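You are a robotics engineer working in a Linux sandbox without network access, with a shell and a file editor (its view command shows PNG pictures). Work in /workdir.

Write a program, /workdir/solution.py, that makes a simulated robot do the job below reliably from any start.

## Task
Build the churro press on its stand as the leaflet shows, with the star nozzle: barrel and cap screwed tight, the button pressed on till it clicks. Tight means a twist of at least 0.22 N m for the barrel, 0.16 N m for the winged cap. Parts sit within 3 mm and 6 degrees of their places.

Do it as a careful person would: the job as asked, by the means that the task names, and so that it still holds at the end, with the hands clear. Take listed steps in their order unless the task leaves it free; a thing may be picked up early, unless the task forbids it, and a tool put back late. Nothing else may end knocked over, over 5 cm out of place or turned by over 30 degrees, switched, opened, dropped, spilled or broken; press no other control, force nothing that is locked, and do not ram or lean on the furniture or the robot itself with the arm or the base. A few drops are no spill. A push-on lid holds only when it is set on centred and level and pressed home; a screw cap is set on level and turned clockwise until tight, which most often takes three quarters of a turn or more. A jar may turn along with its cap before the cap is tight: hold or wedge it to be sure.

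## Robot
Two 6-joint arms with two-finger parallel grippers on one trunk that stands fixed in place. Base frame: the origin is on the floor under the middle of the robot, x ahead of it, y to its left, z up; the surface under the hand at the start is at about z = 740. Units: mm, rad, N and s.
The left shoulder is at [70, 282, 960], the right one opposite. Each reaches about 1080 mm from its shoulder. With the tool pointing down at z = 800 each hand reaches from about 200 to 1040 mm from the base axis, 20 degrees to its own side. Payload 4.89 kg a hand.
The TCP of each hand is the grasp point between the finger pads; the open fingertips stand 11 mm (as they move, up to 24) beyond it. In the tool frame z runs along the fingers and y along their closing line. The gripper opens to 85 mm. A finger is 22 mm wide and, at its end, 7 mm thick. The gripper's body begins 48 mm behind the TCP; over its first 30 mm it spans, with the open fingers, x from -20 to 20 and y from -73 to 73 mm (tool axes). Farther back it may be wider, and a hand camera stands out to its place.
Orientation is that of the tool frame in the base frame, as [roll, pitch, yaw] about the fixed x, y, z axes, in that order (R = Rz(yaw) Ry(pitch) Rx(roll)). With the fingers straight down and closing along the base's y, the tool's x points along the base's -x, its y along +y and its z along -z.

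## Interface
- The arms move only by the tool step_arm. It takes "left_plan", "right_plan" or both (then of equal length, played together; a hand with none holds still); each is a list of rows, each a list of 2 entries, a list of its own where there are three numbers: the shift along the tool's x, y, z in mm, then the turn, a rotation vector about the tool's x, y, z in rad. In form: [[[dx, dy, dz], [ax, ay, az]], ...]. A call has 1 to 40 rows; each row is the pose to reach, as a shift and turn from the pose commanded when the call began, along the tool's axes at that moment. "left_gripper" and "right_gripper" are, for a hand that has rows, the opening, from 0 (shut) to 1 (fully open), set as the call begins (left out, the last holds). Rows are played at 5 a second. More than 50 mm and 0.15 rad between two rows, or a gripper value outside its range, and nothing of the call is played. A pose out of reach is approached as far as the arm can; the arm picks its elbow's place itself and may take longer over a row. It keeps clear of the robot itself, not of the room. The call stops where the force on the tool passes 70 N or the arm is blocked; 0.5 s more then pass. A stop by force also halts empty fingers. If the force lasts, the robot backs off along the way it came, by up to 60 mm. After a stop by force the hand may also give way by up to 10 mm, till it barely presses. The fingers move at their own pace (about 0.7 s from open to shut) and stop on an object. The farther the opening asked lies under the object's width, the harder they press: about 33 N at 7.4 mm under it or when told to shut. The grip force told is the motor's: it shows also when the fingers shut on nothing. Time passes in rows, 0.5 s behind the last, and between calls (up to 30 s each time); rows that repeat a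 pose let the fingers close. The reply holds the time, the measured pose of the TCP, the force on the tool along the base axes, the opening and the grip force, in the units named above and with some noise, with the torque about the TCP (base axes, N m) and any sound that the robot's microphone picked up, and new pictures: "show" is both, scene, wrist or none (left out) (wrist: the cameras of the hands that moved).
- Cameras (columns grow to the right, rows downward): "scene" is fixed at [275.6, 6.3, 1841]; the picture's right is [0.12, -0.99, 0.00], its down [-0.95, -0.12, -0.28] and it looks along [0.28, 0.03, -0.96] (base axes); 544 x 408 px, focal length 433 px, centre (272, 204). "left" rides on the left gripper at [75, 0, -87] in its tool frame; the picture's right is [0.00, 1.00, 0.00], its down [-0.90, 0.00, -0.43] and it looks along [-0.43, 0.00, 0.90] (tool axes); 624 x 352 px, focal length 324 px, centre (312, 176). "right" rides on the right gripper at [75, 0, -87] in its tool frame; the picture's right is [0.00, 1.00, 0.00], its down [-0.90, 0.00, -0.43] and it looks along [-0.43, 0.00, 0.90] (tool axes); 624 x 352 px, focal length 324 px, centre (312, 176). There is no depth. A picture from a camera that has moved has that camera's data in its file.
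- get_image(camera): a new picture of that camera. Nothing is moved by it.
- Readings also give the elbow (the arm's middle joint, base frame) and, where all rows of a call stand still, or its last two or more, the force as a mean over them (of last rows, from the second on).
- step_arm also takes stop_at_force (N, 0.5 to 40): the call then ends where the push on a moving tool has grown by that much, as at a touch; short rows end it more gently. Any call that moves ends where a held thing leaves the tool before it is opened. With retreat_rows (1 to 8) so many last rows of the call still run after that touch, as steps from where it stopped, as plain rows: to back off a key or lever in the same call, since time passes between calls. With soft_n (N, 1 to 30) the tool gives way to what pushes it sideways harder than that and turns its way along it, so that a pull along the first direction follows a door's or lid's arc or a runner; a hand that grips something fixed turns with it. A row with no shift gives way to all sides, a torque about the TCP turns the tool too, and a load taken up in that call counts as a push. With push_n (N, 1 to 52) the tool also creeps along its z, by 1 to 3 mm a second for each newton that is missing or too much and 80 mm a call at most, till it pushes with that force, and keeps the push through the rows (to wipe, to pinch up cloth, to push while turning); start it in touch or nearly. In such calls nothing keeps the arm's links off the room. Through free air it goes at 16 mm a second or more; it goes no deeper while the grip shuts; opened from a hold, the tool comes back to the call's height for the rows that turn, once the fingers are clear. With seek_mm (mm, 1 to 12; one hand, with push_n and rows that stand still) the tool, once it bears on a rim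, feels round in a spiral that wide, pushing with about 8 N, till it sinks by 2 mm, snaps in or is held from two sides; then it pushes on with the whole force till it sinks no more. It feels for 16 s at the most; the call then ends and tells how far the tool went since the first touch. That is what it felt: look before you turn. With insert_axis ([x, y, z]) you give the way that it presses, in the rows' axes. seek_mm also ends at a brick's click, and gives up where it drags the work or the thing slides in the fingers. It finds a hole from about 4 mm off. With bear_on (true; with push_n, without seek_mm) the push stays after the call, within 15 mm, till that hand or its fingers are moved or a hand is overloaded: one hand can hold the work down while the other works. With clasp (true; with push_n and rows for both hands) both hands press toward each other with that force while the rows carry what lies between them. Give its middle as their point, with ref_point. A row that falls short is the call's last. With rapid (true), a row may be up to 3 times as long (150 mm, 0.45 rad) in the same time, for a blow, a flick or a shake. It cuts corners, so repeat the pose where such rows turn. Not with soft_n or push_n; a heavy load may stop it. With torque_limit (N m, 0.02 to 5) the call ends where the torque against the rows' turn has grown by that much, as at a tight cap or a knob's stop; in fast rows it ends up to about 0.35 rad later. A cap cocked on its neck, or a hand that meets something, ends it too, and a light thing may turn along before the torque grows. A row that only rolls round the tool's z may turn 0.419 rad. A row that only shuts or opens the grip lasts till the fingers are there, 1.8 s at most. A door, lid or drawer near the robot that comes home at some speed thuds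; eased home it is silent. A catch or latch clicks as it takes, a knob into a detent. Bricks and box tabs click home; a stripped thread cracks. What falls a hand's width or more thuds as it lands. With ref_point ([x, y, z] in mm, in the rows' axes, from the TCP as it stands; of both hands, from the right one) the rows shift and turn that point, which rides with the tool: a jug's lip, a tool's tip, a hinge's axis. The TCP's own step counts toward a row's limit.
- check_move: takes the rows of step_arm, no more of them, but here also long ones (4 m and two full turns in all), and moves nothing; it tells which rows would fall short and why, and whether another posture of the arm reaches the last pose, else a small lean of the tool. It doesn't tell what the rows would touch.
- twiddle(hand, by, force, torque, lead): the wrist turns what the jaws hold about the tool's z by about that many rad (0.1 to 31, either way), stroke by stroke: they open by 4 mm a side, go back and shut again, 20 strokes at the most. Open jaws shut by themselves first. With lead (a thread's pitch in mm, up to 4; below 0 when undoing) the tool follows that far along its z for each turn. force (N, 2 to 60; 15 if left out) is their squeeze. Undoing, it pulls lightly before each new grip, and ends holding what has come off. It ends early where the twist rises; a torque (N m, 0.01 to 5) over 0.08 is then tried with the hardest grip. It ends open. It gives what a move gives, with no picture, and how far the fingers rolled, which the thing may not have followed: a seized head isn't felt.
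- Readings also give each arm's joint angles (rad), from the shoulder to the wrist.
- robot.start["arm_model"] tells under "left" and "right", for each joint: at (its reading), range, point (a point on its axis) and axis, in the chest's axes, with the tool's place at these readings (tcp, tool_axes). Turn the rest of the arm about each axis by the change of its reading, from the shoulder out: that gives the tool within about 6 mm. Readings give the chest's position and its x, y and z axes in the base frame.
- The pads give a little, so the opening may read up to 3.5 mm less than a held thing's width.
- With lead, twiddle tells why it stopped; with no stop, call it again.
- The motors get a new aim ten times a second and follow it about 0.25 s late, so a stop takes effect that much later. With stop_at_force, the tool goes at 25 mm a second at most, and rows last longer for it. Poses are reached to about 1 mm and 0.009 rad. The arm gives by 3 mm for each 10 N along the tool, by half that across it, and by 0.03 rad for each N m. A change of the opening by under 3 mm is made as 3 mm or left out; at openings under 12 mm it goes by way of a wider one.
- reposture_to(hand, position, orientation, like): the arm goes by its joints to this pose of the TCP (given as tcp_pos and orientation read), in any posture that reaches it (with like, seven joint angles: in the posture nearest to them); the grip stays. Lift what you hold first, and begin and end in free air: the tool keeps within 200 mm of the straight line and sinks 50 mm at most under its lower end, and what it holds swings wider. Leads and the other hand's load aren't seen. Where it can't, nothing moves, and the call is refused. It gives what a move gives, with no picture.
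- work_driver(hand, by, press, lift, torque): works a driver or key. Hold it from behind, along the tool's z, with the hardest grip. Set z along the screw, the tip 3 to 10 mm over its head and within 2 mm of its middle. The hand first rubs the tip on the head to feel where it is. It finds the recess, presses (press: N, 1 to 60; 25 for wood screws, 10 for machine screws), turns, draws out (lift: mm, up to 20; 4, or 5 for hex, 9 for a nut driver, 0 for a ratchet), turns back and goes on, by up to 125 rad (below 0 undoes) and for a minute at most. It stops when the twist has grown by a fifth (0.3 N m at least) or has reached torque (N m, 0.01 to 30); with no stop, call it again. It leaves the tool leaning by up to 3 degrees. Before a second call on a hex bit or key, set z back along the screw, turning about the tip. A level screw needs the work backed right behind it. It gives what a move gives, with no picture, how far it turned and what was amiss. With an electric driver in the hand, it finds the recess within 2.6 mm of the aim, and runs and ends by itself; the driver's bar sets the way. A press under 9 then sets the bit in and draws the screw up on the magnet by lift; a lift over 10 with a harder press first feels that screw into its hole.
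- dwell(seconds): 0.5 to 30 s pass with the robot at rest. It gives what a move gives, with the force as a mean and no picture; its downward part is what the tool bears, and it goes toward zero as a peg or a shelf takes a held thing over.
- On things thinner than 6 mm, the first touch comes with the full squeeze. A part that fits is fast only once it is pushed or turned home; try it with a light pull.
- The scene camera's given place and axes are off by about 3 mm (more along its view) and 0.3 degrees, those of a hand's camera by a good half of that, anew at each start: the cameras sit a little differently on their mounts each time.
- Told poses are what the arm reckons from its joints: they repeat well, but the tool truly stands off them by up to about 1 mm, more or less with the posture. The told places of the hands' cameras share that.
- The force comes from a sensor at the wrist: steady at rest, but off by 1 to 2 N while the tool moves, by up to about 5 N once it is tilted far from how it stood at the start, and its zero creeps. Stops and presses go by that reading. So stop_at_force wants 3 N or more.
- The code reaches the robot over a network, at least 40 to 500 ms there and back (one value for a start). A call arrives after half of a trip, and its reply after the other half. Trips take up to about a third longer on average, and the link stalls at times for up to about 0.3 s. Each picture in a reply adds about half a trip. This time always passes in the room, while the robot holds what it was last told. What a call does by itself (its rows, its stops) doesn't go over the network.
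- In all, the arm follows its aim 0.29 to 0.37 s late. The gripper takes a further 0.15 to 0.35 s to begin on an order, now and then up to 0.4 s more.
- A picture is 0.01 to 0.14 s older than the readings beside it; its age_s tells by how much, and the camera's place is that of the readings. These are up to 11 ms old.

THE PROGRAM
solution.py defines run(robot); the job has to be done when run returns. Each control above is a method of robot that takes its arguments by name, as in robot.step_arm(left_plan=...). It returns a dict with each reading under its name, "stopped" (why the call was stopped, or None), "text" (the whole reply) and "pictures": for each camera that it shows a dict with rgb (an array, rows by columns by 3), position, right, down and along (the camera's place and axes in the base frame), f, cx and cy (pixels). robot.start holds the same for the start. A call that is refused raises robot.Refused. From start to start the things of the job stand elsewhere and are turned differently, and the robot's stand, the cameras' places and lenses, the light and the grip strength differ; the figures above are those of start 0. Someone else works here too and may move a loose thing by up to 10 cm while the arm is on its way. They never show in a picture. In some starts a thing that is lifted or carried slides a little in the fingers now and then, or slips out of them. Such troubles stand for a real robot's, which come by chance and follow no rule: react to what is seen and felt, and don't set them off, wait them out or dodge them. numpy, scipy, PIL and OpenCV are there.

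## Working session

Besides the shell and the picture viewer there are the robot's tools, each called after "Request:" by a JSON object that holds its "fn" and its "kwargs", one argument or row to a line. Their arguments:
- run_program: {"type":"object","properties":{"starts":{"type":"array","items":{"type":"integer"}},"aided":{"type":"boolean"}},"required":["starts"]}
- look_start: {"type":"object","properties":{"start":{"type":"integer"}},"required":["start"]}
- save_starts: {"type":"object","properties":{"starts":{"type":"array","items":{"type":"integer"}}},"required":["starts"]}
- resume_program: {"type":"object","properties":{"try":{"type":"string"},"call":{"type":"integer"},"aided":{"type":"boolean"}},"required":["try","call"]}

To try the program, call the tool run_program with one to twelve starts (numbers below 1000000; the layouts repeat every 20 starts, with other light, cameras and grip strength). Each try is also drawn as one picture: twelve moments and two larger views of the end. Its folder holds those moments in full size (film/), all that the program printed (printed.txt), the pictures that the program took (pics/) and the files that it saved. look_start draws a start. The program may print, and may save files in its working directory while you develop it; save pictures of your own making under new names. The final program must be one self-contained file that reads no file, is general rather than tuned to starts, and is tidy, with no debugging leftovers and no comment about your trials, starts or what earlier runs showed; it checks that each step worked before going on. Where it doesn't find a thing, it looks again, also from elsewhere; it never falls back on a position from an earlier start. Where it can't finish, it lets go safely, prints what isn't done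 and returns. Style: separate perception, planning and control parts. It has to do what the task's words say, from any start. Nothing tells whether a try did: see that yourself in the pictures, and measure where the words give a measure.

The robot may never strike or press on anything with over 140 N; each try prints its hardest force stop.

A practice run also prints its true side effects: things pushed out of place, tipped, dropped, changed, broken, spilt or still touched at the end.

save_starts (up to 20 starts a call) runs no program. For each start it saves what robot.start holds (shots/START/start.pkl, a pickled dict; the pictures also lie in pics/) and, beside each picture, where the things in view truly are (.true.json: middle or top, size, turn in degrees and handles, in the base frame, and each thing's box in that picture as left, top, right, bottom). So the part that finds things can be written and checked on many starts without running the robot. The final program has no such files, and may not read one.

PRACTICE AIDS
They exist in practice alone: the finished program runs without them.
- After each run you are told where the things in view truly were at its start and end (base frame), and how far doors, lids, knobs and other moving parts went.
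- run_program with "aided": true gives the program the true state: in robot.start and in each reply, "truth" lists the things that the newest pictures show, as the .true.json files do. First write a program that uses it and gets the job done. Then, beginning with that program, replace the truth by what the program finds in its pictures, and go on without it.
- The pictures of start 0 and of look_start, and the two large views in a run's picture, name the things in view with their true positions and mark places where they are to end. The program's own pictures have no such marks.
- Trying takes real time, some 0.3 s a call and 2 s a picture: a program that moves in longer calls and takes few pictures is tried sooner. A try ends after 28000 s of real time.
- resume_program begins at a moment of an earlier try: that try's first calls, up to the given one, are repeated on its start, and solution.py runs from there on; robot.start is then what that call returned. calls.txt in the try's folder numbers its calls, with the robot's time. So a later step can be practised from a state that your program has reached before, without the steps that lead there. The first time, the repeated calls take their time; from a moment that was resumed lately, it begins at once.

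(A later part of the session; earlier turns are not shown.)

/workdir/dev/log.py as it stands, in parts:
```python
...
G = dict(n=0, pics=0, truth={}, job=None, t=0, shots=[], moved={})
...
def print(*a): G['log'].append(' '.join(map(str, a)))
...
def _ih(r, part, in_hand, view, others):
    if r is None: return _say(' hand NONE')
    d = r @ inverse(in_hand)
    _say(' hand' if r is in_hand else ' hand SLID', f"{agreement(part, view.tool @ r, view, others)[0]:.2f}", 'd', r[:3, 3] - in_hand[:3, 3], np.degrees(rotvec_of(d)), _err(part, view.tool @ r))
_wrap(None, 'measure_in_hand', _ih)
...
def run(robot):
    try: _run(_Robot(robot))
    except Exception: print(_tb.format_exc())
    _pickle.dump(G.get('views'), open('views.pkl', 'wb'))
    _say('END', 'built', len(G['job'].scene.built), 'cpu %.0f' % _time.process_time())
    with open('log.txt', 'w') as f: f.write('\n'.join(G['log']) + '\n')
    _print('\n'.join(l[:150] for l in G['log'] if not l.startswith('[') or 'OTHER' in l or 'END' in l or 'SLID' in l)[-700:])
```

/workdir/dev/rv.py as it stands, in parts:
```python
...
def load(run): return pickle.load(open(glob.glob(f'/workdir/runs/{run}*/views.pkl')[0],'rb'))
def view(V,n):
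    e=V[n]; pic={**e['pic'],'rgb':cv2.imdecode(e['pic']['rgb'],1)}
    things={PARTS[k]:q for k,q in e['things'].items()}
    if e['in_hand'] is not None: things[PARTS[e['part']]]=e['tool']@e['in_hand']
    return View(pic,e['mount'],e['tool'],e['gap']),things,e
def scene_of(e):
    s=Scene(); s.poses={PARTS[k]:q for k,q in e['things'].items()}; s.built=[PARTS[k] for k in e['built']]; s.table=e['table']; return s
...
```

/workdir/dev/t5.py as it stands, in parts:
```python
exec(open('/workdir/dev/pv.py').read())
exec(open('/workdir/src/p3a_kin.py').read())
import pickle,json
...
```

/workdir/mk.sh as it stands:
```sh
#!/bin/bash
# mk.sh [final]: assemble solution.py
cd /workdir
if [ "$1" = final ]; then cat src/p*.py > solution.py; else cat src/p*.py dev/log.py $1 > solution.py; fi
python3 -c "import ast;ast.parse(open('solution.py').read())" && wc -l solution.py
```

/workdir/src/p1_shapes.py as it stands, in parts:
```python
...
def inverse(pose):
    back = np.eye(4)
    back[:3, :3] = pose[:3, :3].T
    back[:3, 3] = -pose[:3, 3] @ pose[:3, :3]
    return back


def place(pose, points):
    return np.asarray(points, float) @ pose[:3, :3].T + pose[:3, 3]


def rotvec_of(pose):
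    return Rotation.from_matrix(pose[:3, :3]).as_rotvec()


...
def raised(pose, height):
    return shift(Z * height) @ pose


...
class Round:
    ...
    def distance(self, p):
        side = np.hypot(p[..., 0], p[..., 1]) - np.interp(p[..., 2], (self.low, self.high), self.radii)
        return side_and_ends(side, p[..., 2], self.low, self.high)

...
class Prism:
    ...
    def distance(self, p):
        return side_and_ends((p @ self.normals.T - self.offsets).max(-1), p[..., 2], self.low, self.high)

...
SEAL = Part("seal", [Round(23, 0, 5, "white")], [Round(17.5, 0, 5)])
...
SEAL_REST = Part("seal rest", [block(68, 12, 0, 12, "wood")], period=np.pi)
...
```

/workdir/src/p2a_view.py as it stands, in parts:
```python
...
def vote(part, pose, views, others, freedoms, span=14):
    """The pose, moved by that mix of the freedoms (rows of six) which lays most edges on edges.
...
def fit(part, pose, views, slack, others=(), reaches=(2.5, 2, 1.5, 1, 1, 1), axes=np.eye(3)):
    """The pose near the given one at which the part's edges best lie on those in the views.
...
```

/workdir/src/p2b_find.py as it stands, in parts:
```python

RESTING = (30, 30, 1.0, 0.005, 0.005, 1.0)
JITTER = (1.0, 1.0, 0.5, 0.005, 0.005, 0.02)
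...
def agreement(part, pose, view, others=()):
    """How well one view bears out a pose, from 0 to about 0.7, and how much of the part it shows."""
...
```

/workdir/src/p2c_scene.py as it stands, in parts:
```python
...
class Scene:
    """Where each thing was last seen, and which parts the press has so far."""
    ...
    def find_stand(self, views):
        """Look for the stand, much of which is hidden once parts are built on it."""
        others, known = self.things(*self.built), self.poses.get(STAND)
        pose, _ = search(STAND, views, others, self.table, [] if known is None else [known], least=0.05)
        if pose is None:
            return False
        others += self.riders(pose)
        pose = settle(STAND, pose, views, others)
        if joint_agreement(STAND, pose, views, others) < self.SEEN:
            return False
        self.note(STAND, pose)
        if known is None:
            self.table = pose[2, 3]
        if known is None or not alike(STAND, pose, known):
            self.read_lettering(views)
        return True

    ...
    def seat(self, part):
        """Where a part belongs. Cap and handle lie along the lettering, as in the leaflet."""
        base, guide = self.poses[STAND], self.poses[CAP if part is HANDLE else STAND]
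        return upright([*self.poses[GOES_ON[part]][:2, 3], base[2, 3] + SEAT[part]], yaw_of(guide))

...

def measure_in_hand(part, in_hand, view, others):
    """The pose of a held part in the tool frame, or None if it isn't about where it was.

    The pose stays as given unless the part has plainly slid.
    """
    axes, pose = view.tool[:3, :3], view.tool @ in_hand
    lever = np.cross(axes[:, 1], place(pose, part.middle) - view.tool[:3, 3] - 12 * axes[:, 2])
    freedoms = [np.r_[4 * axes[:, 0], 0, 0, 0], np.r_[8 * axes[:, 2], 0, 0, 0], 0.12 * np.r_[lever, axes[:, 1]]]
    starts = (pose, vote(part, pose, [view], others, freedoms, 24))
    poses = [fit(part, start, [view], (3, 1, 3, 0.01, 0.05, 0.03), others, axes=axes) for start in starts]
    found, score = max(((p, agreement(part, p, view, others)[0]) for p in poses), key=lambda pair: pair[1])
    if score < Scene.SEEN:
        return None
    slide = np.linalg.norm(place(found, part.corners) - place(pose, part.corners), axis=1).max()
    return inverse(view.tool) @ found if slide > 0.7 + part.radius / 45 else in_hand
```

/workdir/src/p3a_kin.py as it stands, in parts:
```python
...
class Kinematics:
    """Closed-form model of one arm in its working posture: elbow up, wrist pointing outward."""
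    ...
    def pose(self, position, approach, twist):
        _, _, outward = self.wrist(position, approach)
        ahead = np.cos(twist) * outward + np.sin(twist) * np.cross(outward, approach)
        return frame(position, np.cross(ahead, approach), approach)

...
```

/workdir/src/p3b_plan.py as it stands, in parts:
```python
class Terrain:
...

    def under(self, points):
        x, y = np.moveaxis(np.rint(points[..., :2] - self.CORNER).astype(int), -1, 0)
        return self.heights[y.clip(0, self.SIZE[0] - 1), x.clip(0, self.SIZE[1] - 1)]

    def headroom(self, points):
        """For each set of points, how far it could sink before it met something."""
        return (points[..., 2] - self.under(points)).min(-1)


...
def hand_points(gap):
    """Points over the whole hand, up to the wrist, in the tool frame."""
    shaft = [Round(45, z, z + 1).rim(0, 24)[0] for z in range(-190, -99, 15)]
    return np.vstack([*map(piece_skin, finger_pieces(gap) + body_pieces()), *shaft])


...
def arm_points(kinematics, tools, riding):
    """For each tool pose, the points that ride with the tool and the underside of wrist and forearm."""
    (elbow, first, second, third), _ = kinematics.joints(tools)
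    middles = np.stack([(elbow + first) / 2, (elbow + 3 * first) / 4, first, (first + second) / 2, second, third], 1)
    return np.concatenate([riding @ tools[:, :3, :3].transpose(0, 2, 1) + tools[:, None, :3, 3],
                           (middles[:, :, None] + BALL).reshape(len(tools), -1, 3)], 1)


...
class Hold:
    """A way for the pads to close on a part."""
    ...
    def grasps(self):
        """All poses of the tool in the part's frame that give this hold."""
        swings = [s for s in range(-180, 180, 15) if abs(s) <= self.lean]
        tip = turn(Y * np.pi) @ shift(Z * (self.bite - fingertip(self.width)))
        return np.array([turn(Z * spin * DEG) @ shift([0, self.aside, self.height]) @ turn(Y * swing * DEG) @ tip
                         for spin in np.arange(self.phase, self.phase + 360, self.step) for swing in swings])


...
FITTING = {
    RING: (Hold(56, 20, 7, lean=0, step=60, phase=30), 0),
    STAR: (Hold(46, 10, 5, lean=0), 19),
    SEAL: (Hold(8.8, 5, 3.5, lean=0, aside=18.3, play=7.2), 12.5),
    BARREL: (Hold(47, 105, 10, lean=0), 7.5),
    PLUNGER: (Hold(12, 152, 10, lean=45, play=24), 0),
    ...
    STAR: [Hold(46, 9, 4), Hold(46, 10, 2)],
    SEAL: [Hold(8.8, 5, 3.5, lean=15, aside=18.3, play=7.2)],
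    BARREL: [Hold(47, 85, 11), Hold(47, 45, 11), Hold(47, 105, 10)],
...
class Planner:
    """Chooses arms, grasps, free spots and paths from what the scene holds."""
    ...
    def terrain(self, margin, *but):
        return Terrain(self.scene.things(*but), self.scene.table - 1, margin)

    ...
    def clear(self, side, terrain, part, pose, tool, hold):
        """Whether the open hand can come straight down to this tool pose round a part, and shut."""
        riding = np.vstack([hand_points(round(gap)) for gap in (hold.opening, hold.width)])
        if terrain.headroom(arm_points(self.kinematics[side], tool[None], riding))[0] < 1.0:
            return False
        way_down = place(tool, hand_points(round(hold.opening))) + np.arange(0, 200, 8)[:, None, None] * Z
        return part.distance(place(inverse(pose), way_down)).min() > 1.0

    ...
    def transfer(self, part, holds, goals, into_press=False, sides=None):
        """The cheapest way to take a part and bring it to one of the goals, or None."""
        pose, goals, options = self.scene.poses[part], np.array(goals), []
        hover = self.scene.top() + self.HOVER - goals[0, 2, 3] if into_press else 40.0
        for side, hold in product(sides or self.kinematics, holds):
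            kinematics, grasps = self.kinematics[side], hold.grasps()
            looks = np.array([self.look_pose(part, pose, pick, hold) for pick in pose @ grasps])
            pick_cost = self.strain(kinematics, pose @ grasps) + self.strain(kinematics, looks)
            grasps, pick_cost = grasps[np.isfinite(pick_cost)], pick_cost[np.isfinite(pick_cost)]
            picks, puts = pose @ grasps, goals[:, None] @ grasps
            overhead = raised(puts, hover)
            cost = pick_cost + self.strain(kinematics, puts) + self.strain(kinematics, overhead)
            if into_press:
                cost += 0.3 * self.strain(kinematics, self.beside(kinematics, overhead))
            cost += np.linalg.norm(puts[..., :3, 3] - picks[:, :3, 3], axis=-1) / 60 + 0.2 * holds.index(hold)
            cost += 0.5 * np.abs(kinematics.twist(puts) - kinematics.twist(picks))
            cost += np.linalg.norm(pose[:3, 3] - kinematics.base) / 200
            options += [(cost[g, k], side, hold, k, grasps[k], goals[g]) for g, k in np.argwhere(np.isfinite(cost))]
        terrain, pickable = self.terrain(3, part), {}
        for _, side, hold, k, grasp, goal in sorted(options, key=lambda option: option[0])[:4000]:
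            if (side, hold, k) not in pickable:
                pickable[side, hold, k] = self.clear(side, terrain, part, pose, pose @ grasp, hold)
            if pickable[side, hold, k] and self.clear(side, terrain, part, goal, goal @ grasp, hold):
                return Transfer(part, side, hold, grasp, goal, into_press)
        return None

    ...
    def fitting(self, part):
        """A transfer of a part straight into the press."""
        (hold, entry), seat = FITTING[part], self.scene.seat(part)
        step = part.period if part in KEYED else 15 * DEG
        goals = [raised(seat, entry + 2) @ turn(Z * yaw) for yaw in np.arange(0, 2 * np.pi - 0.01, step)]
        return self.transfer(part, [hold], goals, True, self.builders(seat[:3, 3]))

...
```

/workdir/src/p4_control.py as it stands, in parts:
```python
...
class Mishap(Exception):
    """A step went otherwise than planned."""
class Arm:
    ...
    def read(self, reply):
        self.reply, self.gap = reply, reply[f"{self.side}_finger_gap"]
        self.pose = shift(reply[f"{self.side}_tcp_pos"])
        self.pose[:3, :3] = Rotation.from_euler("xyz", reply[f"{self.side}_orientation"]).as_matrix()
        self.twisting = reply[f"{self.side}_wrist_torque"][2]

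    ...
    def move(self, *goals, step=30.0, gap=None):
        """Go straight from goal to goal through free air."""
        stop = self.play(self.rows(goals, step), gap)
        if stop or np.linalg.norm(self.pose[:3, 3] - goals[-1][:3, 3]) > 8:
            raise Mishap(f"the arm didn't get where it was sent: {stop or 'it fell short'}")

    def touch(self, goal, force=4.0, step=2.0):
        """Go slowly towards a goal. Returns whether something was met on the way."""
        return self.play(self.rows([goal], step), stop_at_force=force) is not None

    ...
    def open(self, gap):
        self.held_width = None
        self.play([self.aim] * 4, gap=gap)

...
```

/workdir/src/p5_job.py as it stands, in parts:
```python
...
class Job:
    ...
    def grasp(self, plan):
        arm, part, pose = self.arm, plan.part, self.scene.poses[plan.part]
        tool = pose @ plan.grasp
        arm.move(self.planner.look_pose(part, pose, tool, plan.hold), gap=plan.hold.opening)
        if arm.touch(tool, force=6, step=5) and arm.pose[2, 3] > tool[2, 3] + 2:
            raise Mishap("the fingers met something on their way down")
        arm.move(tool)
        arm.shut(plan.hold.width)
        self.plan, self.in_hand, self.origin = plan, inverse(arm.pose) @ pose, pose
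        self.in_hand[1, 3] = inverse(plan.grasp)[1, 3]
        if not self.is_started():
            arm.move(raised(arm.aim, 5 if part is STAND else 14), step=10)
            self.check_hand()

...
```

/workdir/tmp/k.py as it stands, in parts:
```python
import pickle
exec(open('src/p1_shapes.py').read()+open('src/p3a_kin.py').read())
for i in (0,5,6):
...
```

View /workdir/tmp/a.png

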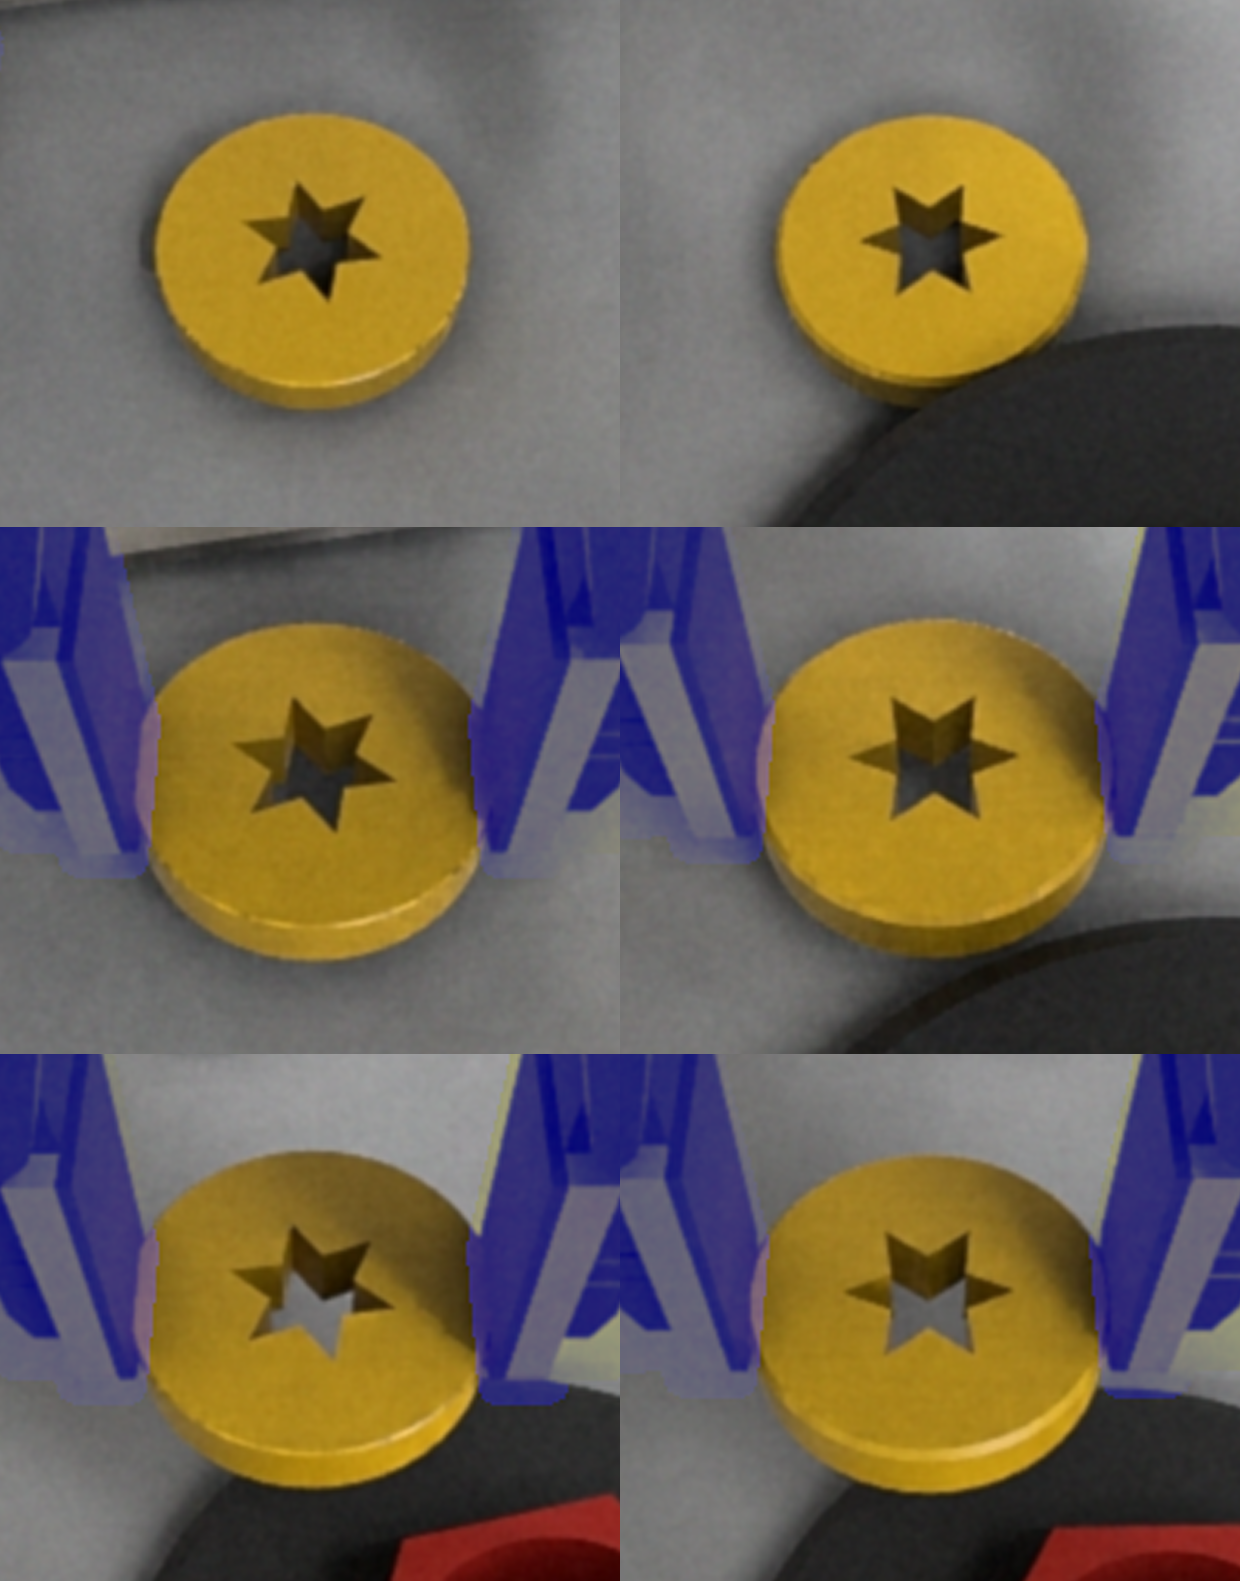

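```bash
cd /workdir && cat > dev/sub.py <<'E'
def sub(f,a,b,n=1):
    f='/workdir/'+f if not f.startswith('/') else f
    s=open(f).read(); assert s.count(a)>=1,(f,a); open(f,'w').write(s.replace(a,b) if n==0 else s.replace(a,b,n))
def between(f,a,b,new):
    f='/workdir/'+f if not f.startswith('/') else f
    s=open(f).read(); i=s.index(a); j=s.index(b,i+1) if b else len(s); open(f,'w').write(s[:i]+new+s[j:])
P1,P2A,P2B,P2C,P3A,P3B,P4,P5,LOG='src/p1_shapes.py','src/p2a_view.py','src/p2b_find.py','src/p2c_scene.py','src/p3a_kin.py','src/p3b_plan.py','src/p4_control.py','src/p5_job.py','dev/log.py'
E
python3 - <<'E'
exec(open('/workdir/dev/sub.py').read())
sub(P2C,'''        if known is None:
            self.table = pose[2, 3]
''','')
sub(P3B,'STAR: (Hold(46, 10, 5, lean=0), 19)','STAR: (Hold(46, 10, 6.5, lean=0), 20.5)')
sub(P3B,'SEAL: (Hold(8.8, 5, 3.5, lean=0, aside=18.3, play=7.2), 12.5)','SEAL: (Hold(8.8, 5, 4, lean=0, aside=18.3, play=7.2), 13)')
sub(P3B,'SEAL: [Hold(8.8, 5, 3.5,','SEAL: [Hold(8.8, 5, 4,')
sub(P3B,'self.scene.table - 1, margin','self.scene.table - 1.5, margin')
E
./mk.sh
```

```text
1671 solution.py
```

Request:
{"fn": "run_program", "kwargs": {
  "starts": [0],
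  "aided": true
}}

```text
start 0: the program ran to its end; ended at 260 s after 125 calls; force stops 0; side effects: none; picture: runs/022_start0/film.png
truly, at the start (base frame, mm): churro press stand middle [457.0, 86.0, 753.0], turned -74.0 degrees; nozzle ring middle [615.0, 151.0, 754.0], turned 43.0 degrees; star nozzle middle [799.0, 263.0, 745.0], turned -174.0 degrees; white seal middle [594.0, 417.0, 754.0], turned -84.0 degrees; plunger middle [781.0, -221.0, 837.0], turned -64.0 degrees; wooden handle middle [694.0, 170.0, 748.0], turned 80.0 degrees; barrel middle [814.0, -47.0, 764.0], turned -142.0 degrees; winged cap middle [607.0, -256.0, 749.0], turned -64.0 degrees; black button middle [653.0, 61.0, 748.0], turned 1.0 degrees; seal rest middle [594.0, 417.0, 746.0], turned -84.0 degrees; round nozzle middle [670.0, 310.0, 745.0], turned -90.0 degrees; square nozzle middle [750.0, 355.0, 745.0], turned -90.0 degrees
truly, at the end (base frame, mm): churro press stand middle [457.0, 86.0, 753.0], turned -74.0 degrees; nozzle ring middle [457.0, 87.0, 770.0], turned 47.0 degrees; star nozzle middle [458.0, 87.0, 765.0], turned 167.0 degrees; white seal middle [594.0, 417.0, 754.0], turned -84.0 degrees; plunger middle [781.0, -221.0, 837.0], turned -64.0 degrees; wooden handle middle [694.0, 170.0, 748.0], turned 80.0 degrees; barrel middle [814.0, -47.0, 764.0], turned -142.0 degrees; winged cap middle [607.0, -256.0, 749.0], turned -64.0 degrees; black button middle [653.0, 61.0, 748.0], turned 1.0 degrees; seal rest middle [594.0, 417.0, 746.0], turned -84.0 degrees; round nozzle middle [670.0, 310.0, 745.0], turned -90.0 degrees; square nozzle middle [750.0, 355.0, 745.0], turned -90.0 degrees
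ke it
seal: no way was found to take it
seal: no way was found to take it
seal: no way was found to take it
seal: no way was found to take it
seal: no way was found to take it
seal: no way was found to take it
seal: no way was found to take it
seal: no way was found to take it
seal: no way was found to take it
seal: no way was found to take it
seal: no way was found to take it
seal: no way was found to take it
seal: no way was found to take it
seal: no way was found to take it
seal: no way was found to take it
Traceback (most recent call last):
  File "solution.py", line 1666, in run
    try: _run(_Robot(robot))
         ~~~~^^^^^^^^^^^^^^^
  File "solution.
[125 p50 t260] END built 3 cpu 57
```

```bash
cd /workdir && head -n 36 runs/022*/log.txt | cut -c1-160; cat > dev/t8.py <<'E'
exec(open('/workdir/dev/rv.py').read())
V=load('022'); n=max(V); v,T,e=view(V,n); s=scene_of(e)
import json
st=pickle.load(open('/workdir/shots/0/start.pkl','rb'))
K={k:Kinematics(st['arm_model'][k],np.array(st['chest position'])) for k in ('left','right')}
pl=Planner(s,K); hold=FITTING[SEAL][0]; pose=s.poses[SEAL]; print(pose, s.poses.get(SEAL_REST))
ter=pl.terrain(3,SEAL)
for g in hold.grasps()[::3]:
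    tool=pose@g
    riding = np.vstack([hand_points(round(gap)) for gap in (hold.opening, hold.width)])
    way_down = place(tool, hand_points(round(hold.opening))) + np.arange(0, 200, 8)[:, None, None] * Z
    goal=raised(s.seat(SEAL),15)@g
    print(ter.headroom(arm_points(K['left'], tool[None], riding))[0], SEAL.distance(place(inverse(pose), way_down)).min(), ter.headroom(arm_points(K['left'], goal[None], riding))[0])
E
python3 dev/t8.py
```

```text
[19 p8 t42] stock missing [] rest 11.9s [] standyaw -74 -74.0
[19 p8 t42] == stand
[19 p8 t42] == nozzle ring
[19 p8 t42]  plan ('left', True, 'lean0', array([456.7,  84.8, 760.3])) 0.1s
[23 p9 t65]  find nozzle ring True 0.57 err[-0.4 -1.7  1.3] tilt0/0 0.3s
[23 p9 t65]  plan ('left', True, 'lean0', array([456.7,  84.8, 760.3])) 0.0s
[25 p10 t70]  find nozzle ring True 0.65 err[-0.1 -0.8  0.9] tilt0/0 0.3s
[29 p10 t78]  shut 56.0 32.7
[31 p11 t80]  hand 0.57 d [0. 0. 0.] [0. 0. 0.] err[ 1.  -0.2  0.5] tilt0/0
[33 p12 t84]  hand 0.55 d [0. 0. 0.] [0. 0. 0.] err[ 0.2 -0.9  1.1] tilt0/0
[33 p12 t84]  base True 0.48 err[ 0.5 -0.7  0.4] tilt0/0
[35 p13 t87]  hand 0.46 d [0. 0. 0.] [0. 0. 0.] err[ 0.6 -0.2  0.3] tilt0/0
[37 p13 t90]  touch True h8.8 [-0.3  0.2 -0.1]
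[38 p13 t95]   ! stopped in row 8 (left hand): it sank and bears again, or is held from two sides  the left tool went since the first touch: [0.1, 1.6, 0.2] | s
[38 p13 t95]  push (8,) {'seek': 3} h0.8
[39 p13 t96]  touch True h0.9 [-0.2 -0.3  0.7]
[43 p14 t102]  seated nozzle ring True 0.62 [-0.3  1.3  0.5] err[ 0.3 -0.4  1. ] tilt0/0
[43 p14 t102] == star nozzle
[43 p14 t102]  plan ('left', True, 'lean0', array([457.2,  86.5, 782.9])) 0.1s
[46 p15 t109]  find star nozzle True 0.55 err[ 0.3 -1.6  1.1] tilt0/0 0.1s
[46 p15 t109]  plan ('left', True, 'lean0', array([457.2,  86.5, 782.9])) 0.1s
[48 p16 t115]  find star nozzle True 0.53 err[ 0.3 -0.8  1. ] tilt0/0 0.1s
[52 p16 t122]  shut 44.8 32.9
[54 p17 t124]  hand 0.36 d [0. 0. 0.] [0. 0. 0.] err[-0.1 -0.3  1. ] tilt0/0
[56 p18 t130]  hand 0.42 d [0. 0. 0.] [0. 0. 0.] err[ 0.3 -0.7  0.8] tilt0/0
[56 p18 t130]  base True 0.44 err[ 0.5 -0.4  0.6] tilt0/0 | e ring 0.68 [-0.1  0.7]
[58 p19 t133]  hand 0.41 d [0. 0. 0.] [0. 0. 0.] err[-0.5 -0.7  0.5] tilt0/0
[60 p19 t136]  touch True h21.2 [ 0.1 -0.4  0.6]
[64 p20 t141]  seated star nozzle True 0.60 [ 0.6 -0.7 -0.5] err[ 0.  -1.4  0.2] tilt0/0
[64 p20 t141] == seal
[64 p20 t141]  plan None 0.1s
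[64 p20 t141]  plan None 0.1s
[64 p20 t141]  plan None 0.2s
[67 p21 t148]  find seal True 0.61 err[ 2.3 -1.1  0.1] tilt0/0 0.2s
[67 p21 t148]  plan None 0.0s
[67 p21 t148]  plan None 0.1s
[[  1.     0.06  -0.01 596.67]
 [ -0.06   1.    -0.   415.87]
 [  0.01   0.     1.   750.17]
 [  0.     0.     0.     1.  ]] [[  1.    -0.09  -0.   595.97]
 [  0.09   1.    -0.   415.71]
 [  0.     0.     1.   739.96]
 [  0.     0.     0.     1.  ]]
-0.8461247942807404 1.0819516585730753 1.2683178733548175
-0.8860777483361062 1.0819516585730753 1.2683178733548175
-0.9694973448057453 1.0819516585730753 1.2683178733548175
-0.9668029795996063 1.0819516585730753 1.2683178733548175
-0.8611016601468009 1.0819516585730753 1.2683178733548175
-0.7934753857266514 1.0819516585730753 1.2683178733548175
-0.7658162887157687 1.0819516585730753 1.2683178733548175
-0.7767215085783619 1.0819516585729616 1.2683178733548175
```

```bash
cd /workdir && python3 - <<'E'
exec(open('/workdir/dev/sub.py').read())
sub(P3B,'self.scene.table - 1.5, margin','self.scene.table, margin')
sub(P3B,'''    def under(self, points):''','''    def level_off(self, level):
        """Take all that is lower than a level, or barely higher, for a floor at that level."""
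        self.heights[self.heights < level + 3] = level
        return self

    def under(self, points):''')
sub(P3B,'''        terrain, pickable = self.terrain(3, part), {}
''','''        there, pickable = self.terrain(3, part), {}
        here = self.terrain(3, part).level_off(place(pose, part.corners)[:, 2].min() - 0.5)
''')
sub(P3B,'self.clear(side, terrain, part, pose, pose @ grasp, hold)','self.clear(side, here, part, pose, pose @ grasp, hold)')
sub(P3B,'self.clear(side, terrain, part, goal,','self.clear(side, there, part, goal,')
sub(P2B,'RESTING = (30, 30, 1.0,','RESTING = (30, 30, 0.5,')
between(P2C,'def measure_in_hand(',None,'''def measure_in_hand(part, in_hand, view, others):
    """The pose of a held part in the tool frame, or None if it isn't about where it was.

    Its depth and tilt, which a picture tells less well, stay as given unless it has plainly slid.
    """
    axes, pose = view.tool[:3, :3], view.tool @ in_hand
    lever = np.cross(axes[:, 1], place(pose, part.middle) - view.tool[:3, 3] - 12 * axes[:, 2])
    freedoms = [np.r_[4 * axes[:, 0], 0, 0, 0], np.r_[8 * axes[:, 2], 0, 0, 0], 0.12 * np.r_[lever, axes[:, 1]]]
    starts = (pose, vote(part, pose, [view], others, freedoms, 24))
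    poses = [fit(part, start, [view], (3, 1, 3, 0.01, 0.05, 0.03), others, axes=axes) for start in starts]
    found, score = max(((p, agreement(part, p, view, others)[0]) for p in poses), key=lambda pair: pair[1])
    if score < Scene.SEEN:
        return None
    if np.linalg.norm(place(found, part.corners) - place(pose, part.corners), axis=1).max() < 1.2 + part.radius / 50:
        found = fit(part, pose, [view], (0.5, 0.5, 0.01, 1e-4, 1e-4, 0.03), others, axes=axes)
    return inverse(view.tool) @ found
''')
sub(P5,'''        if arm.touch(tool, force=6, step=5) and arm.pose[2, 3] > tool[2, 3] + 2:
            raise Mishap("the fingers met something on their way down")
        arm.move(tool)
''','''        if arm.touch(tool, force=6, step=5):
            if arm.pose[2, 3] > tool[2, 3] + 2:
                raise Mishap("the fingers met something on their way down")
            arm.move(raised(tool, arm.pose[2, 3] + 0.5 - tool[2, 3]))
''')
sub(LOG,"' hand' if r is in_hand else ' hand SLID'","' hand' if abs(r[2, 3] - in_hand[2, 3]) < 0.3 and np.abs(rotvec_of(d)[:2]).max() < 0.004 else ' hand SLID'")
sub(LOG,"[-700:])","[-500:])")
E
./mk.sh
```

```text
1679 solution.py
```

Request:
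{"fn": "run_program", "kwargs": {
  "starts": [0],
  "aided": true
}}

```text
start 0: the program ran to its end; ended at 576 s after 270 calls; force stops 0; side effects: none; picture: runs/023_start0/film.png
truly, at the start (base frame, mm): churro press stand middle [457.0, 86.0, 753.0], turned -74.0 degrees; nozzle ring middle [615.0, 151.0, 754.0], turned 43.0 degrees; star nozzle middle [799.0, 263.0, 745.0], turned -174.0 degrees; white seal middle [594.0, 417.0, 754.0], turned -84.0 degrees; plunger middle [781.0, -221.0, 837.0], turned -64.0 degrees; wooden handle middle [694.0, 170.0, 748.0], turned 80.0 degrees; barrel middle [814.0, -47.0, 764.0], turned -142.0 degrees; winged cap middle [607.0, -256.0, 749.0], turned -64.0 degrees; black button middle [653.0, 61.0, 748.0], turned 1.0 degrees; seal rest middle [594.0, 417.0, 746.0], turned -84.0 degrees; round nozzle middle [670.0, 310.0, 745.0], turned -90.0 degrees; square nozzle middle [750.0, 355.0, 745.0], turned -90.0 degrees
truly, at the end (base frame, mm): churro press stand middle [457.0, 86.0, 753.0], turned -74.0 degrees; nozzle ring middle [458.0, 86.0, 770.0], turned 46.0 degrees; star nozzle middle [786.0, 244.0, 745.0], turned 166.0 degrees; white seal middle [594.0, 417.0, 754.0], turned -84.0 degrees; plunger middle [781.0, -221.0, 837.0], turned -64.0 degrees; wooden handle middle [694.0, 170.0, 748.0], turned 80.0 degrees; barrel middle [814.0, -47.0, 764.0], turned -142.0 degrees; winged cap middle [607.0, -256.0, 749.0], turned -64.0 degrees; black button middle [653.0, 61.0, 748.0], turned 1.0 degrees; square nozzle middle [750.0, 355.0, 745.0], turned -90.0 degrees; round nozzle middle [670.0, 310.0, 745.0], turned -90.0 degrees; leaflet middle [954.0, 301.0, 873.0], turned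 -87.0 degrees; seal rest middle [594.0, 417.0, 746.0], turned -84.0 degrees
Traceback (most recent call last):
  File "solution.py", line 1674, in run
    try: _run(_Robot(robot))
         ~~~~^^^^^^^^^^^^^^^
  File "solution.
[270 p76 t576] END built 2 cpu 73
```

```bash
cd /workdir && head -n 52 runs/023*/log.txt | cut -c1-160
```

```text
[19 p8 t42] stock missing [] NOREST 9.9s [('seal', 'err[  3.5   4.  -11.3] tilt0/0')] standyaw -73 -74.0
[19 p8 t42] == stand
[19 p8 t42] == nozzle ring
[19 p8 t42]  plan ('left', True, 'lean0', array([456.7,  85. , 760.6])) 0.1s
[23 p9 t62]  find nozzle ring True 0.57 err[-0.3 -1.8  1.5] tilt0/0 0.2s
[23 p9 t62]  plan ('left', True, 'lean0', array([456.7,  85. , 760.6])) 0.1s
[25 p10 t68]  find nozzle ring True 0.63 err[-0.1 -0.5  0.9] tilt0/0 0.3s
[28 p10 t74]  shut 56.0 32.4
[30 p11 t76]  hand 0.64 d [-0.2  0.  -0. ] [ 0.  -0.   0.1] err[ 0.5 -0.9  0.4] tilt0/0
[32 p12 t81]  hand 0.64 d [ 0.  0. -0.] [ 0. -0. -0.] err[ 0.3 -0.3  0.6] tilt0/0
[32 p12 t81]  base True 0.50 err[ 0.7 -0.6  0.2] tilt0/0
[34 p13 t84]  hand 0.58 d [ 0. -0. -0.] [ 0.  -0.   0.1] err[ 0.1 -0.9  0.5] tilt0/0
[36 p13 t88]  touch True h0.7 [-0.5  0.   1.1]
[40 p14 t93]  seated nozzle ring True 0.62 [-0.2 -0.4  1. ] err[-0.4 -1.   1.2] tilt0/0
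[40 p14 t93] == star nozzle
[40 p14 t93]  plan None 0.7s
[40 p14 t93]  plan ('left', False, 'lean0', array([779.3, 261.3, 744. ])) 0.7s
[43 p15 t102]  find star nozzle True 0.57 err[ 0.6 -1.3  0.8] tilt0/0 0.1s
[43 p15 t102]  plan None 0.6s
[43 p15 t102]  plan ('left', False, 'lean0', array([779.6, 261.7, 744. ])) 0.6s
[45 p16 t108]  find star nozzle True 0.41 err[1.6 0.2 0.2] tilt0/0 0.1s
[45 p16 t108]  plan None 0.4s
[45 p16 t108]  plan ('left', False, 'lean0', array([789.6, 260.2, 744. ])) 0.6s
[47 p17 t115]  find star nozzle True 0.53 err[ 1.2 -0.1  0.4] tilt0/0 0.1s
[47 p17 t115]  plan None 0.5s
[47 p17 t115]  plan ('left', False, 'lean0', array([789.2, 259.9, 744. ])) 0.7s
[49 p18 t121]  find star nozzle True 0.56 err[ 1.2 -0.3  0.6] tilt0/0 0.1s
[52 p18 t127]  shut 46.4 32.7
[54 p19 t129]  hand 0.58 d [ 0.   0.1 -0. ] [ 0.  0. -0.] err[ 1.1 -0.1  0. ] tilt0/0
[56 p20 t132]  hand 0.57 d [ 0. -0.  0.] [0. 0. 0.] err[ 0.7 -1.1  0. ] tilt0/0
[58 p20 t135]  touch True z740.3 [-0.5 -0.3  1.1]
[60 p20 t138]  plan None 0.7s
[60 p20 t138]  plan ('left', False, 'lean0', array([789.3, 259.9, 744. ])) 0.7s
[62 p21 t145]  find star nozzle True 0.56 err[ 1.2 -1.5  0.3] tilt0/0 0.1s
[62 p21 t145]  plan None 0.6s
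[62 p21 t145]  plan ('left', False, 'lean0', array([789.2, 258.5, 744. ])) 0.7s
[64 p22 t152]  find star nozzle True 0.57 err[ 1.2 -0.1  0.5] tilt0/0 0.1s
[67 p22 t158]  shut 46.4 32.7
[69 p23 t160]  hand 0.53 d [-0.3 -0.  -0. ] [ 0.  0. -0.] err[ 0.5 -0.4  0. ] tilt0/0
[71 p24 t163]  hand 0.54 d [-0.  0. -0.] [ 0.  0. -0.] err[ 0.7 -0.4  0. ] tilt0/0
[73 p24 t167]  touch True z740.4 [ 0.1 -0.4  0.6]
[75 p24 t170]  plan None 0.7s
[75 p24 t170]  plan ('left', False, 'lean0', array([789.7, 258.4, 744. ])) 0.8s
[77 p25 t177]  find star nozzle True 0.56 err[ 0.9 -1.5  0.5] tilt0/0 0.1s
[77 p25 t177]  plan None 0.7s
[77 p25 t177]  plan ('left', False, 'lean0', array([789.9, 257.5, 744. ])) 0.7s
[79 p26 t184]  find star nozzle True 0.56 err[ 0.4 -0.4  0.6] tilt0/0 0.1s
[82 p26 t190]  shut 46.4 32.5
[84 p27 t192]  hand 0.55 d [-0.1 -0.1 -0. ] [0.  0.  0.1] err[0.7 0.1 0.6] tilt0/0
[86 p28 t195]  hand 0.54 d [-0.  0. -0.] [0.  0.  0.3] err[ 0.9 -0.2  0.5] tilt0/0
[88 p28 t198]  touch True z740.5 [-0.1 -0.1  0.7]
[90 p28 t201]  plan None 0.7s
```

```bash
cd /workdir && python3 - <<'E'
exec(open('/workdir/dev/sub.py').read())
sub(P3B,'raised(seat, entry + 2)','raised(seat, entry + 6)')
sub(LOG,"except Exception: print(_tb.format_exc())","except Exception: print(_tb.format_exc()); G['exc'] = _tb.format_exc().strip().split('\\n')[-1]")
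sub(LOG,"'cpu %.0f' % _time.process_time())","'cpu %.0f' % _time.process_time(), G.get('exc', ''))")
sub(LOG,"if not l.startswith('[') or","if not l.startswith(('[', 'Traceback')) or")
E
./mk.sh
```

```text
1679 solution.py
```

Request:
{"fn": "run_program", "kwargs": {
  "starts": [0],
  "aided": true
}}

```text
start 0: the program ran to its end; ended at 737 s after 333 calls; force stops 0; side effects: none; picture: runs/024_start0/film.png
truly, at the start (base frame, mm): churro press stand middle [457.0, 86.0, 753.0], turned -74.0 degrees; nozzle ring middle [615.0, 151.0, 754.0], turned 43.0 degrees; star nozzle middle [799.0, 263.0, 745.0], turned -174.0 degrees; white seal middle [594.0, 417.0, 754.0], turned -84.0 degrees; plunger middle [781.0, -221.0, 837.0], turned -64.0 degrees; wooden handle middle [694.0, 170.0, 748.0], turned 80.0 degrees; barrel middle [814.0, -47.0, 764.0], turned -142.0 degrees; winged cap middle [607.0, -256.0, 749.0], turned -64.0 degrees; black button middle [653.0, 61.0, 748.0], turned 1.0 degrees; seal rest middle [594.0, 417.0, 746.0], turned -84.0 degrees; round nozzle middle [670.0, 310.0, 745.0], turned -90.0 degrees; square nozzle middle [750.0, 355.0, 745.0], turned -90.0 degrees
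truly, at the end (base frame, mm): churro press stand middle [457.0, 86.0, 753.0], turned -74.0 degrees; nozzle ring middle [457.0, 86.0, 770.0], turned 44.0 degrees; plunger middle [457.0, 86.0, 872.0], turned -24.0 degrees; wooden handle middle [458.0, 86.0, 951.0], turned 112.0 degrees; barrel middle [457.0, 86.0, 840.0], turned -112.0 degrees; winged cap middle [457.0, 86.0, 902.0], turned -69.0 degrees; black button middle [457.0, 86.0, 967.0], turned -4.0 degrees; seal rest middle [595.0, 417.0, 746.0], turned -84.0 degrees
[134 p44 t283]  hand SLID 0.40 d [-0.  -0.3  6. ] [ 0.1  0.5 -0. ] err[-0.5 -0.3  1.1] tilt0/0
winged cap: it doesn't go in
[232 p58 t535]  hand SLID 0.37 d [-0.7  0.1 -0.3] [-0.1 -3.8 -0.3] err[-0.8  0.3 -0.9] tilt4/3
[305 p64 t675]  hand SLID 0.63 d [-0.   0.   3.8] [0.  0.2 0.2] err[ 0.4 -0.1  0.6] tilt0/0
[322 p69 t712]  hand SLID 0.54 d [ 0.4  0.  -1.2] [ 0.1 -1.   0. ] err[ 0.9 -0.6  1.6] tilt1/0
button: the arm didn't get where it was sent: it fell short
[333 p71 t737] END built 9 cpu 43
```

```bash
cd /workdir && sed -n '/== barrel/,$p' runs/024*/log.txt | grep -v 'screw 0.0' | cut -c1-190
```

```text
[93 p30 t196] == barrel
[93 p30 t196]  plan None 0.0s
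[93 p30 t196]  plan ('left', False, 'lean45', array([773. , -46.9, 744. ])) 0.4s
[95 p31 t203]  find barrel True 0.34 err[-0.1 -1.5 -0. ] tilt90/90 0.3s
[95 p31 t203]  plan None 0.0s
[95 p31 t203]  plan ('left', False, 'lean45', array([773.9, -48.5, 744. ])) 0.5s
[97 p32 t209]  find barrel True 0.41 err[ 0.1 -0.   0.5] tilt90/90 0.3s
[100 p32 t216]  shut 46.7 32.8
[102 p33 t218]  hand 0.15 d [-0.  -0.2 -0. ] [ 0.  -0.   0.1] err[ 0.7 -0.4  0.6] tilt90/90
[104 p34 t224]  hand NONE
barrel: it doesn't lie in the fingers as it should
[106 p35 t227]  hand NONE
barrel: it doesn't lie in the fingers as it should
[108 p36 t230]  hand NONE
barrel: it doesn't lie in the fingers as it should
[110 p37 t232]  hand NONE
barrel: it doesn't lie in the fingers as it should
[112 p38 t235]  hand NONE
barrel: it doesn't lie in the fingers as it should
[114 p39 t238]  hand NONE
barrel: it doesn't lie in the fingers as it should
[116 p40 t241]  hand 0.15 d [ 0.  -0.1 -0. ] [ 0.  -0.   0.1] err[-0.5 -0.5  0.8] tilt0/1
[118 p40 t244]  touch True z741.5 [-1.4  0.   0.5]
[120 p40 t249]  plan ('right', True, 'lean0', array([457.3,  85.2, 789.2])) 0.1s
[125 p41 t264]  find barrel True 0.46 err[-1.1  0.4  1.6] tilt0/0 0.3s
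[125 p41 t264]  plan ('right', True, 'lean0', array([457.3,  85.2, 789.2])) 0.1s
[127 p42 t268]  find barrel True 0.29 err[-0.9  0.9  1.6] tilt0/0 0.4s
[130 p42 t276]  shut 46.4 32.8
[132 p43 t278]  hand 0.32 d [-0.1 -0.  -0. ] [ 0. -0. -0.] err[-0.5  1.   1. ] tilt0/0
[134 p44 t283]  hand SLID 0.40 d [-0.  -0.3  6. ] [ 0.1  0.5 -0. ] err[-0.5 -0.3  1.1] tilt0/0
[134 p44 t283]  base True 0.45 err[-0.2  0.4  0.3] tilt0/0 | e ring 0.63 [-0.2  0.2]
[136 p45 t286]  hand 0.43 d [ 0.   0.2 -0. ] [-0.  -0.   0.1] err[-0.2 -0.1  1.6] tilt0/0
[138 p45 t289]  touch True h8.7 [ 0.  -0.4  0.7]
[144 p45 t299]  screw 2.97/2.97 M 0.04 h7.3 [0.6 0.  3.1] 
[151 p45 t317]  shut 46.7 31.8
[154 p45 t328]  screw 5.76/5.76 M 0.04 h4.6 [0.  0.3 0.7] 
[161 p45 t344]  shut 46.7 32.9
[164 p45 t355]  screw 5.76/5.76 M 0.0 h1.8 [ 0.4 -0.4  0.5] 
[171 p45 t372]  shut 46.0 32.6
[172 p45 t374]  screw 0.82/0.81 M 0.04 h1.4 [ 0.4 -0.2  3.3] 
[174 p45 t383]  screw 0.50/0.60 M 0.04 h1.1 [0.2 0.5 1.4] STOP
[184 p46 t395]  seated barrel True 0.40 [ 0.8 -0.3 -0.4] err[ 0.2  0.4 -0.2] tilt0/0
[184 p46 t395] == plunger
[184 p46 t395]  plan ('right', True, 'lean0', array([457.5,  86.3, 781.3])) 0.1s
[187 p47 t402]  find plunger True 0.42 err[0.  0.4 0. ] tilt0/0 0.7s
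[187 p47 t402]  plan ('right', True, 'lean0', array([457.5,  86.3, 781.3])) 0.1s
[189 p48 t406]  find plunger True 0.46 err[-0.3  0.5 -0. ] tilt0/0 0.4s
[192 p48 t414]  shut 12.0 32.8
[194 p49 t416]  hand 0.39 d [-0.2  0.1 -0. ] [-0. -0.  0.] err[-0.3  1.1  0.3] tilt0/0
[197 p50 t425]  hand 0.49 d [ 0.  -0.2  0. ] [-0.  0.  0.] err[-0.4  0.3 -0.6] tilt0/0
[197 p50 t425]  base True 0.42 err[-0.2  0.4 -0.7] tilt0/0 | e ring 0.55 [-0.3 -0. ] | barrel 0.36 [ 0.2 -0.3]
[199 p51 t429]  hand 0.46 d [-0.1 -0.1 -0. ] [-0.  0.  0.] err[-0.7  0.2 -0.2] tilt0/0
[204 p51 t447]  touch True h0.8 [0.1 0.4 0.9]
[208 p52 t453]  seated plunger True 0.47 [-1.   0.1  0.4] err[-0.7  0.7 -0.7] tilt0/0
[208 p52 t453] == winged cap
[208 p52 t453]  plan ('right', True, 'lean0', array([457. ,  86.1, 904.3])) 0.1s
[210 p53 t459]  find winged cap True 0.61 err[-0.1  0.8 -0.6] tilt0/0 0.6s
[210 p53 t459]  plan ('right', True, 'lean0', array([457. ,  86.1, 904.3])) 0.0s
[213 p54 t467]  find winged cap True 0.45 err[ 0.1  1.1 -0.6] tilt0/0 0.7s
[216 p54 t474]  shut 54.7 32.4
[218 p55 t476]  hand 0.40 d [ 0.1  0.  -0. ] [ 0.  -0.  -0.2] err[-0.3  1.2 -1. ] tilt0/0
[221 p56 t484]  hand 0.34 d [ 0. -0. -0.] [ 0.  -0.  -0.8] err[ 0.1  1.  -0.9] tilt0/0
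[221 p56 t484]  base True 0.39 err[0.4 0.3 0.2] tilt0/0 | e ring 0.52 [-0.1 -0.1] | barrel 0.24 [ 0.2 -0.6] | lunger 0.35 [-1.4 -0.9]
[223 p57 t488]  hand 0.34 d [ 0. -0. -0.] [ 0.  -0.  -0.4] err[-0.8  0.3 -0.6] tilt0/0
[226 p57 t495]  touch True h37.6 [0.6 0.9 1.8]
[227 p57 t512]   !   the right tool went since the first touch: [2.7, -0.1, 0.2]
[227 p57 t512]  push (8,) {'seek': 3} h37.7
[228 p57 t514]  touch True h37.5 [-0.2  0.2  1.7]
[229 p57 t531]   !   the right tool went since the first touch: [2.5, 0.4, 0.2]
[229 p57 t531]  push (8,) {'seek': 3} h37.4
[230 p57 t532]  touch True h37.6 [0.4 0.4 1.7]
winged cap: it doesn't go in
[232 p58 t535]  hand SLID 0.37 d [-0.7  0.1 -0.3] [-0.1 -3.8 -0.3] err[-0.8  0.3 -0.9] tilt4/3
[232 p58 t535]  base True 0.35 err[0.3 0.4 0.1] tilt0/0 | e ring 0.53 [-0.2 -0.2] | barrel 0.27 [ 0.1 -0.5] | lunger 0.31 [-0.5 -0.9]
[234 p59 t539]  hand 0.37 d [ 0.  0. -0.] [-0.   0.  -0.4] err[-1.1  0.7 -0.8] tilt0/1
[237 p59 t550]  touch True h5.6 [-0.2  0.6  0.7]
[243 p59 t561]  screw 3.99/4.01 M 0.04 h3.9 [-0.7  1.7  3.5] 
[249 p59 t574]  shut 54.7 32.5
[251 p59 t581]  screw 3.14/3.14 M 0.04 h2.4 [-2.3  2.7  3. ] 
[257 p59 t594]  shut 54.7 32.2
[259 p59 t600]  screw 3.14/3.14 M 0.03 h1.1 [-1.   1.6  3.7] 
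[265 p59 t612]  shut 54.7 32.4
[266 p59 t616]  screw 1.89/1.90 M 0.12 h0.4 [-0.7  2.4  4.1] 
[291 p60 t641]  seated winged cap True 0.49 [-0.3  0.8 -0.1] err[ 0.1  0.7 -0.2] tilt0/0
[291 p60 t641] == wooden handle
[291 p60 t641]  plan ('left', True, 'lean0', array([456.8,  85.5, 949.1])) 0.1s
[295 p61 t653]  find wooden handle True 0.63 err[ 0.6 -1.5  0.8] tilt0/0 0.2s
[295 p61 t653]  plan ('left', True, 'lean0', array([456.8,  85.5, 949.1])) 0.0s
[297 p62 t659]  find wooden handle True 0.50 err[ 0.7 -0.4  0.7] tilt0/0 0.3s
[300 p62 t666]  shut 23.9 32.5
[302 p63 t668]  hand 0.47 d [0.1 0.  0. ] [-0.   0.   0.2] err[ 0.5 -0.4  0.9] tilt0/0
[305 p64 t675]  hand SLID 0.63 d [-0.   0.   3.8] [0.  0.2 0.2] err[ 0.4 -0.1  0.6] tilt0/0
[305 p64 t675]  base True 0.40 err[ 0.6 -1.1  0.5] tilt0/0 | e ring 0.25 [-0.2 -0.2] | barrel 0.00 [ 0.1 -0.5] | lunger 0.43 [-0.5 -0.2] | ed cap 0.45 [-0.5  0.5]
[307 p65 t679]  hand 0.59 d [ 0. -0. -0.] [ 0. -0. -0.] err[-0.4 -0.8  0. ] tilt0/0
[309 p65 t684]  touch True h-0.0 [0.1 0.4 1.3]
[313 p66 t690]  seated wooden handle True 0.59 [-0.2  0.4  0.5] err[-0.1 -0.1  0.9] tilt1/0
[313 p66 t690] == button
[313 p66 t690]  plan None 0.0s
[313 p66 t690]  plan None 0.6s
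[313 p66 t690]  plan ('left', False, 'lean45', array([633.5,  72.4, 756. ])) 3.1s
[315 p67 t697]  find button True 0.64 err[ 0.7 -1.7 -0. ] tilt0/0 0.1s
[315 p67 t697]  plan ('left', True, 'lean0', array([457.1,  84.7, 967. ])) 0.1s
[317 p68 t703]  find button True 0.51 err[ 0.5 -0.9  0.2] tilt0/0 0.1s
[320 p68 t710]  shut 23.9 32.5
[322 p69 t712]  hand SLID 0.54 d [ 0.4  0.  -1.2] [ 0.1 -1.   0. ] err[ 0.9 -0.6  1.6] tilt1/0
[325 p70 t719]  hand 0.59 d [-0. -0.  0.] [ 0. -0.  0.] err[ 0.3 -0.7  1.3] tilt0/1
[325 p70 t719]  base True 0.47 err[ 0.1 -1.4  0.6] tilt0/0 | e ring 0.00 [-0.2 -0.2] | barrel 0.00 [ 0.1 -0.5] | lunger 0.51 [-0.3 -0.2] | ed cap 0.56 [-0.1  1. ] | handle 0.45 [0.  0.5]
[327 p71 t722]  hand 0.49 d [ 0. -0.  0.] [0. 0. 0.] err[ 0.6 -0.8  0.8] tilt0/1
[329 p71 t726]  touch True h1.6 [-0.2  0.3  1.8]
[330 p71 t728]   !  : snap 
[330 p71 t728]  push (20.0,) {} h0.4
button: the arm didn't get where it was sent: it fell short
[333 p71 t737] END built 9 cpu 43 
```

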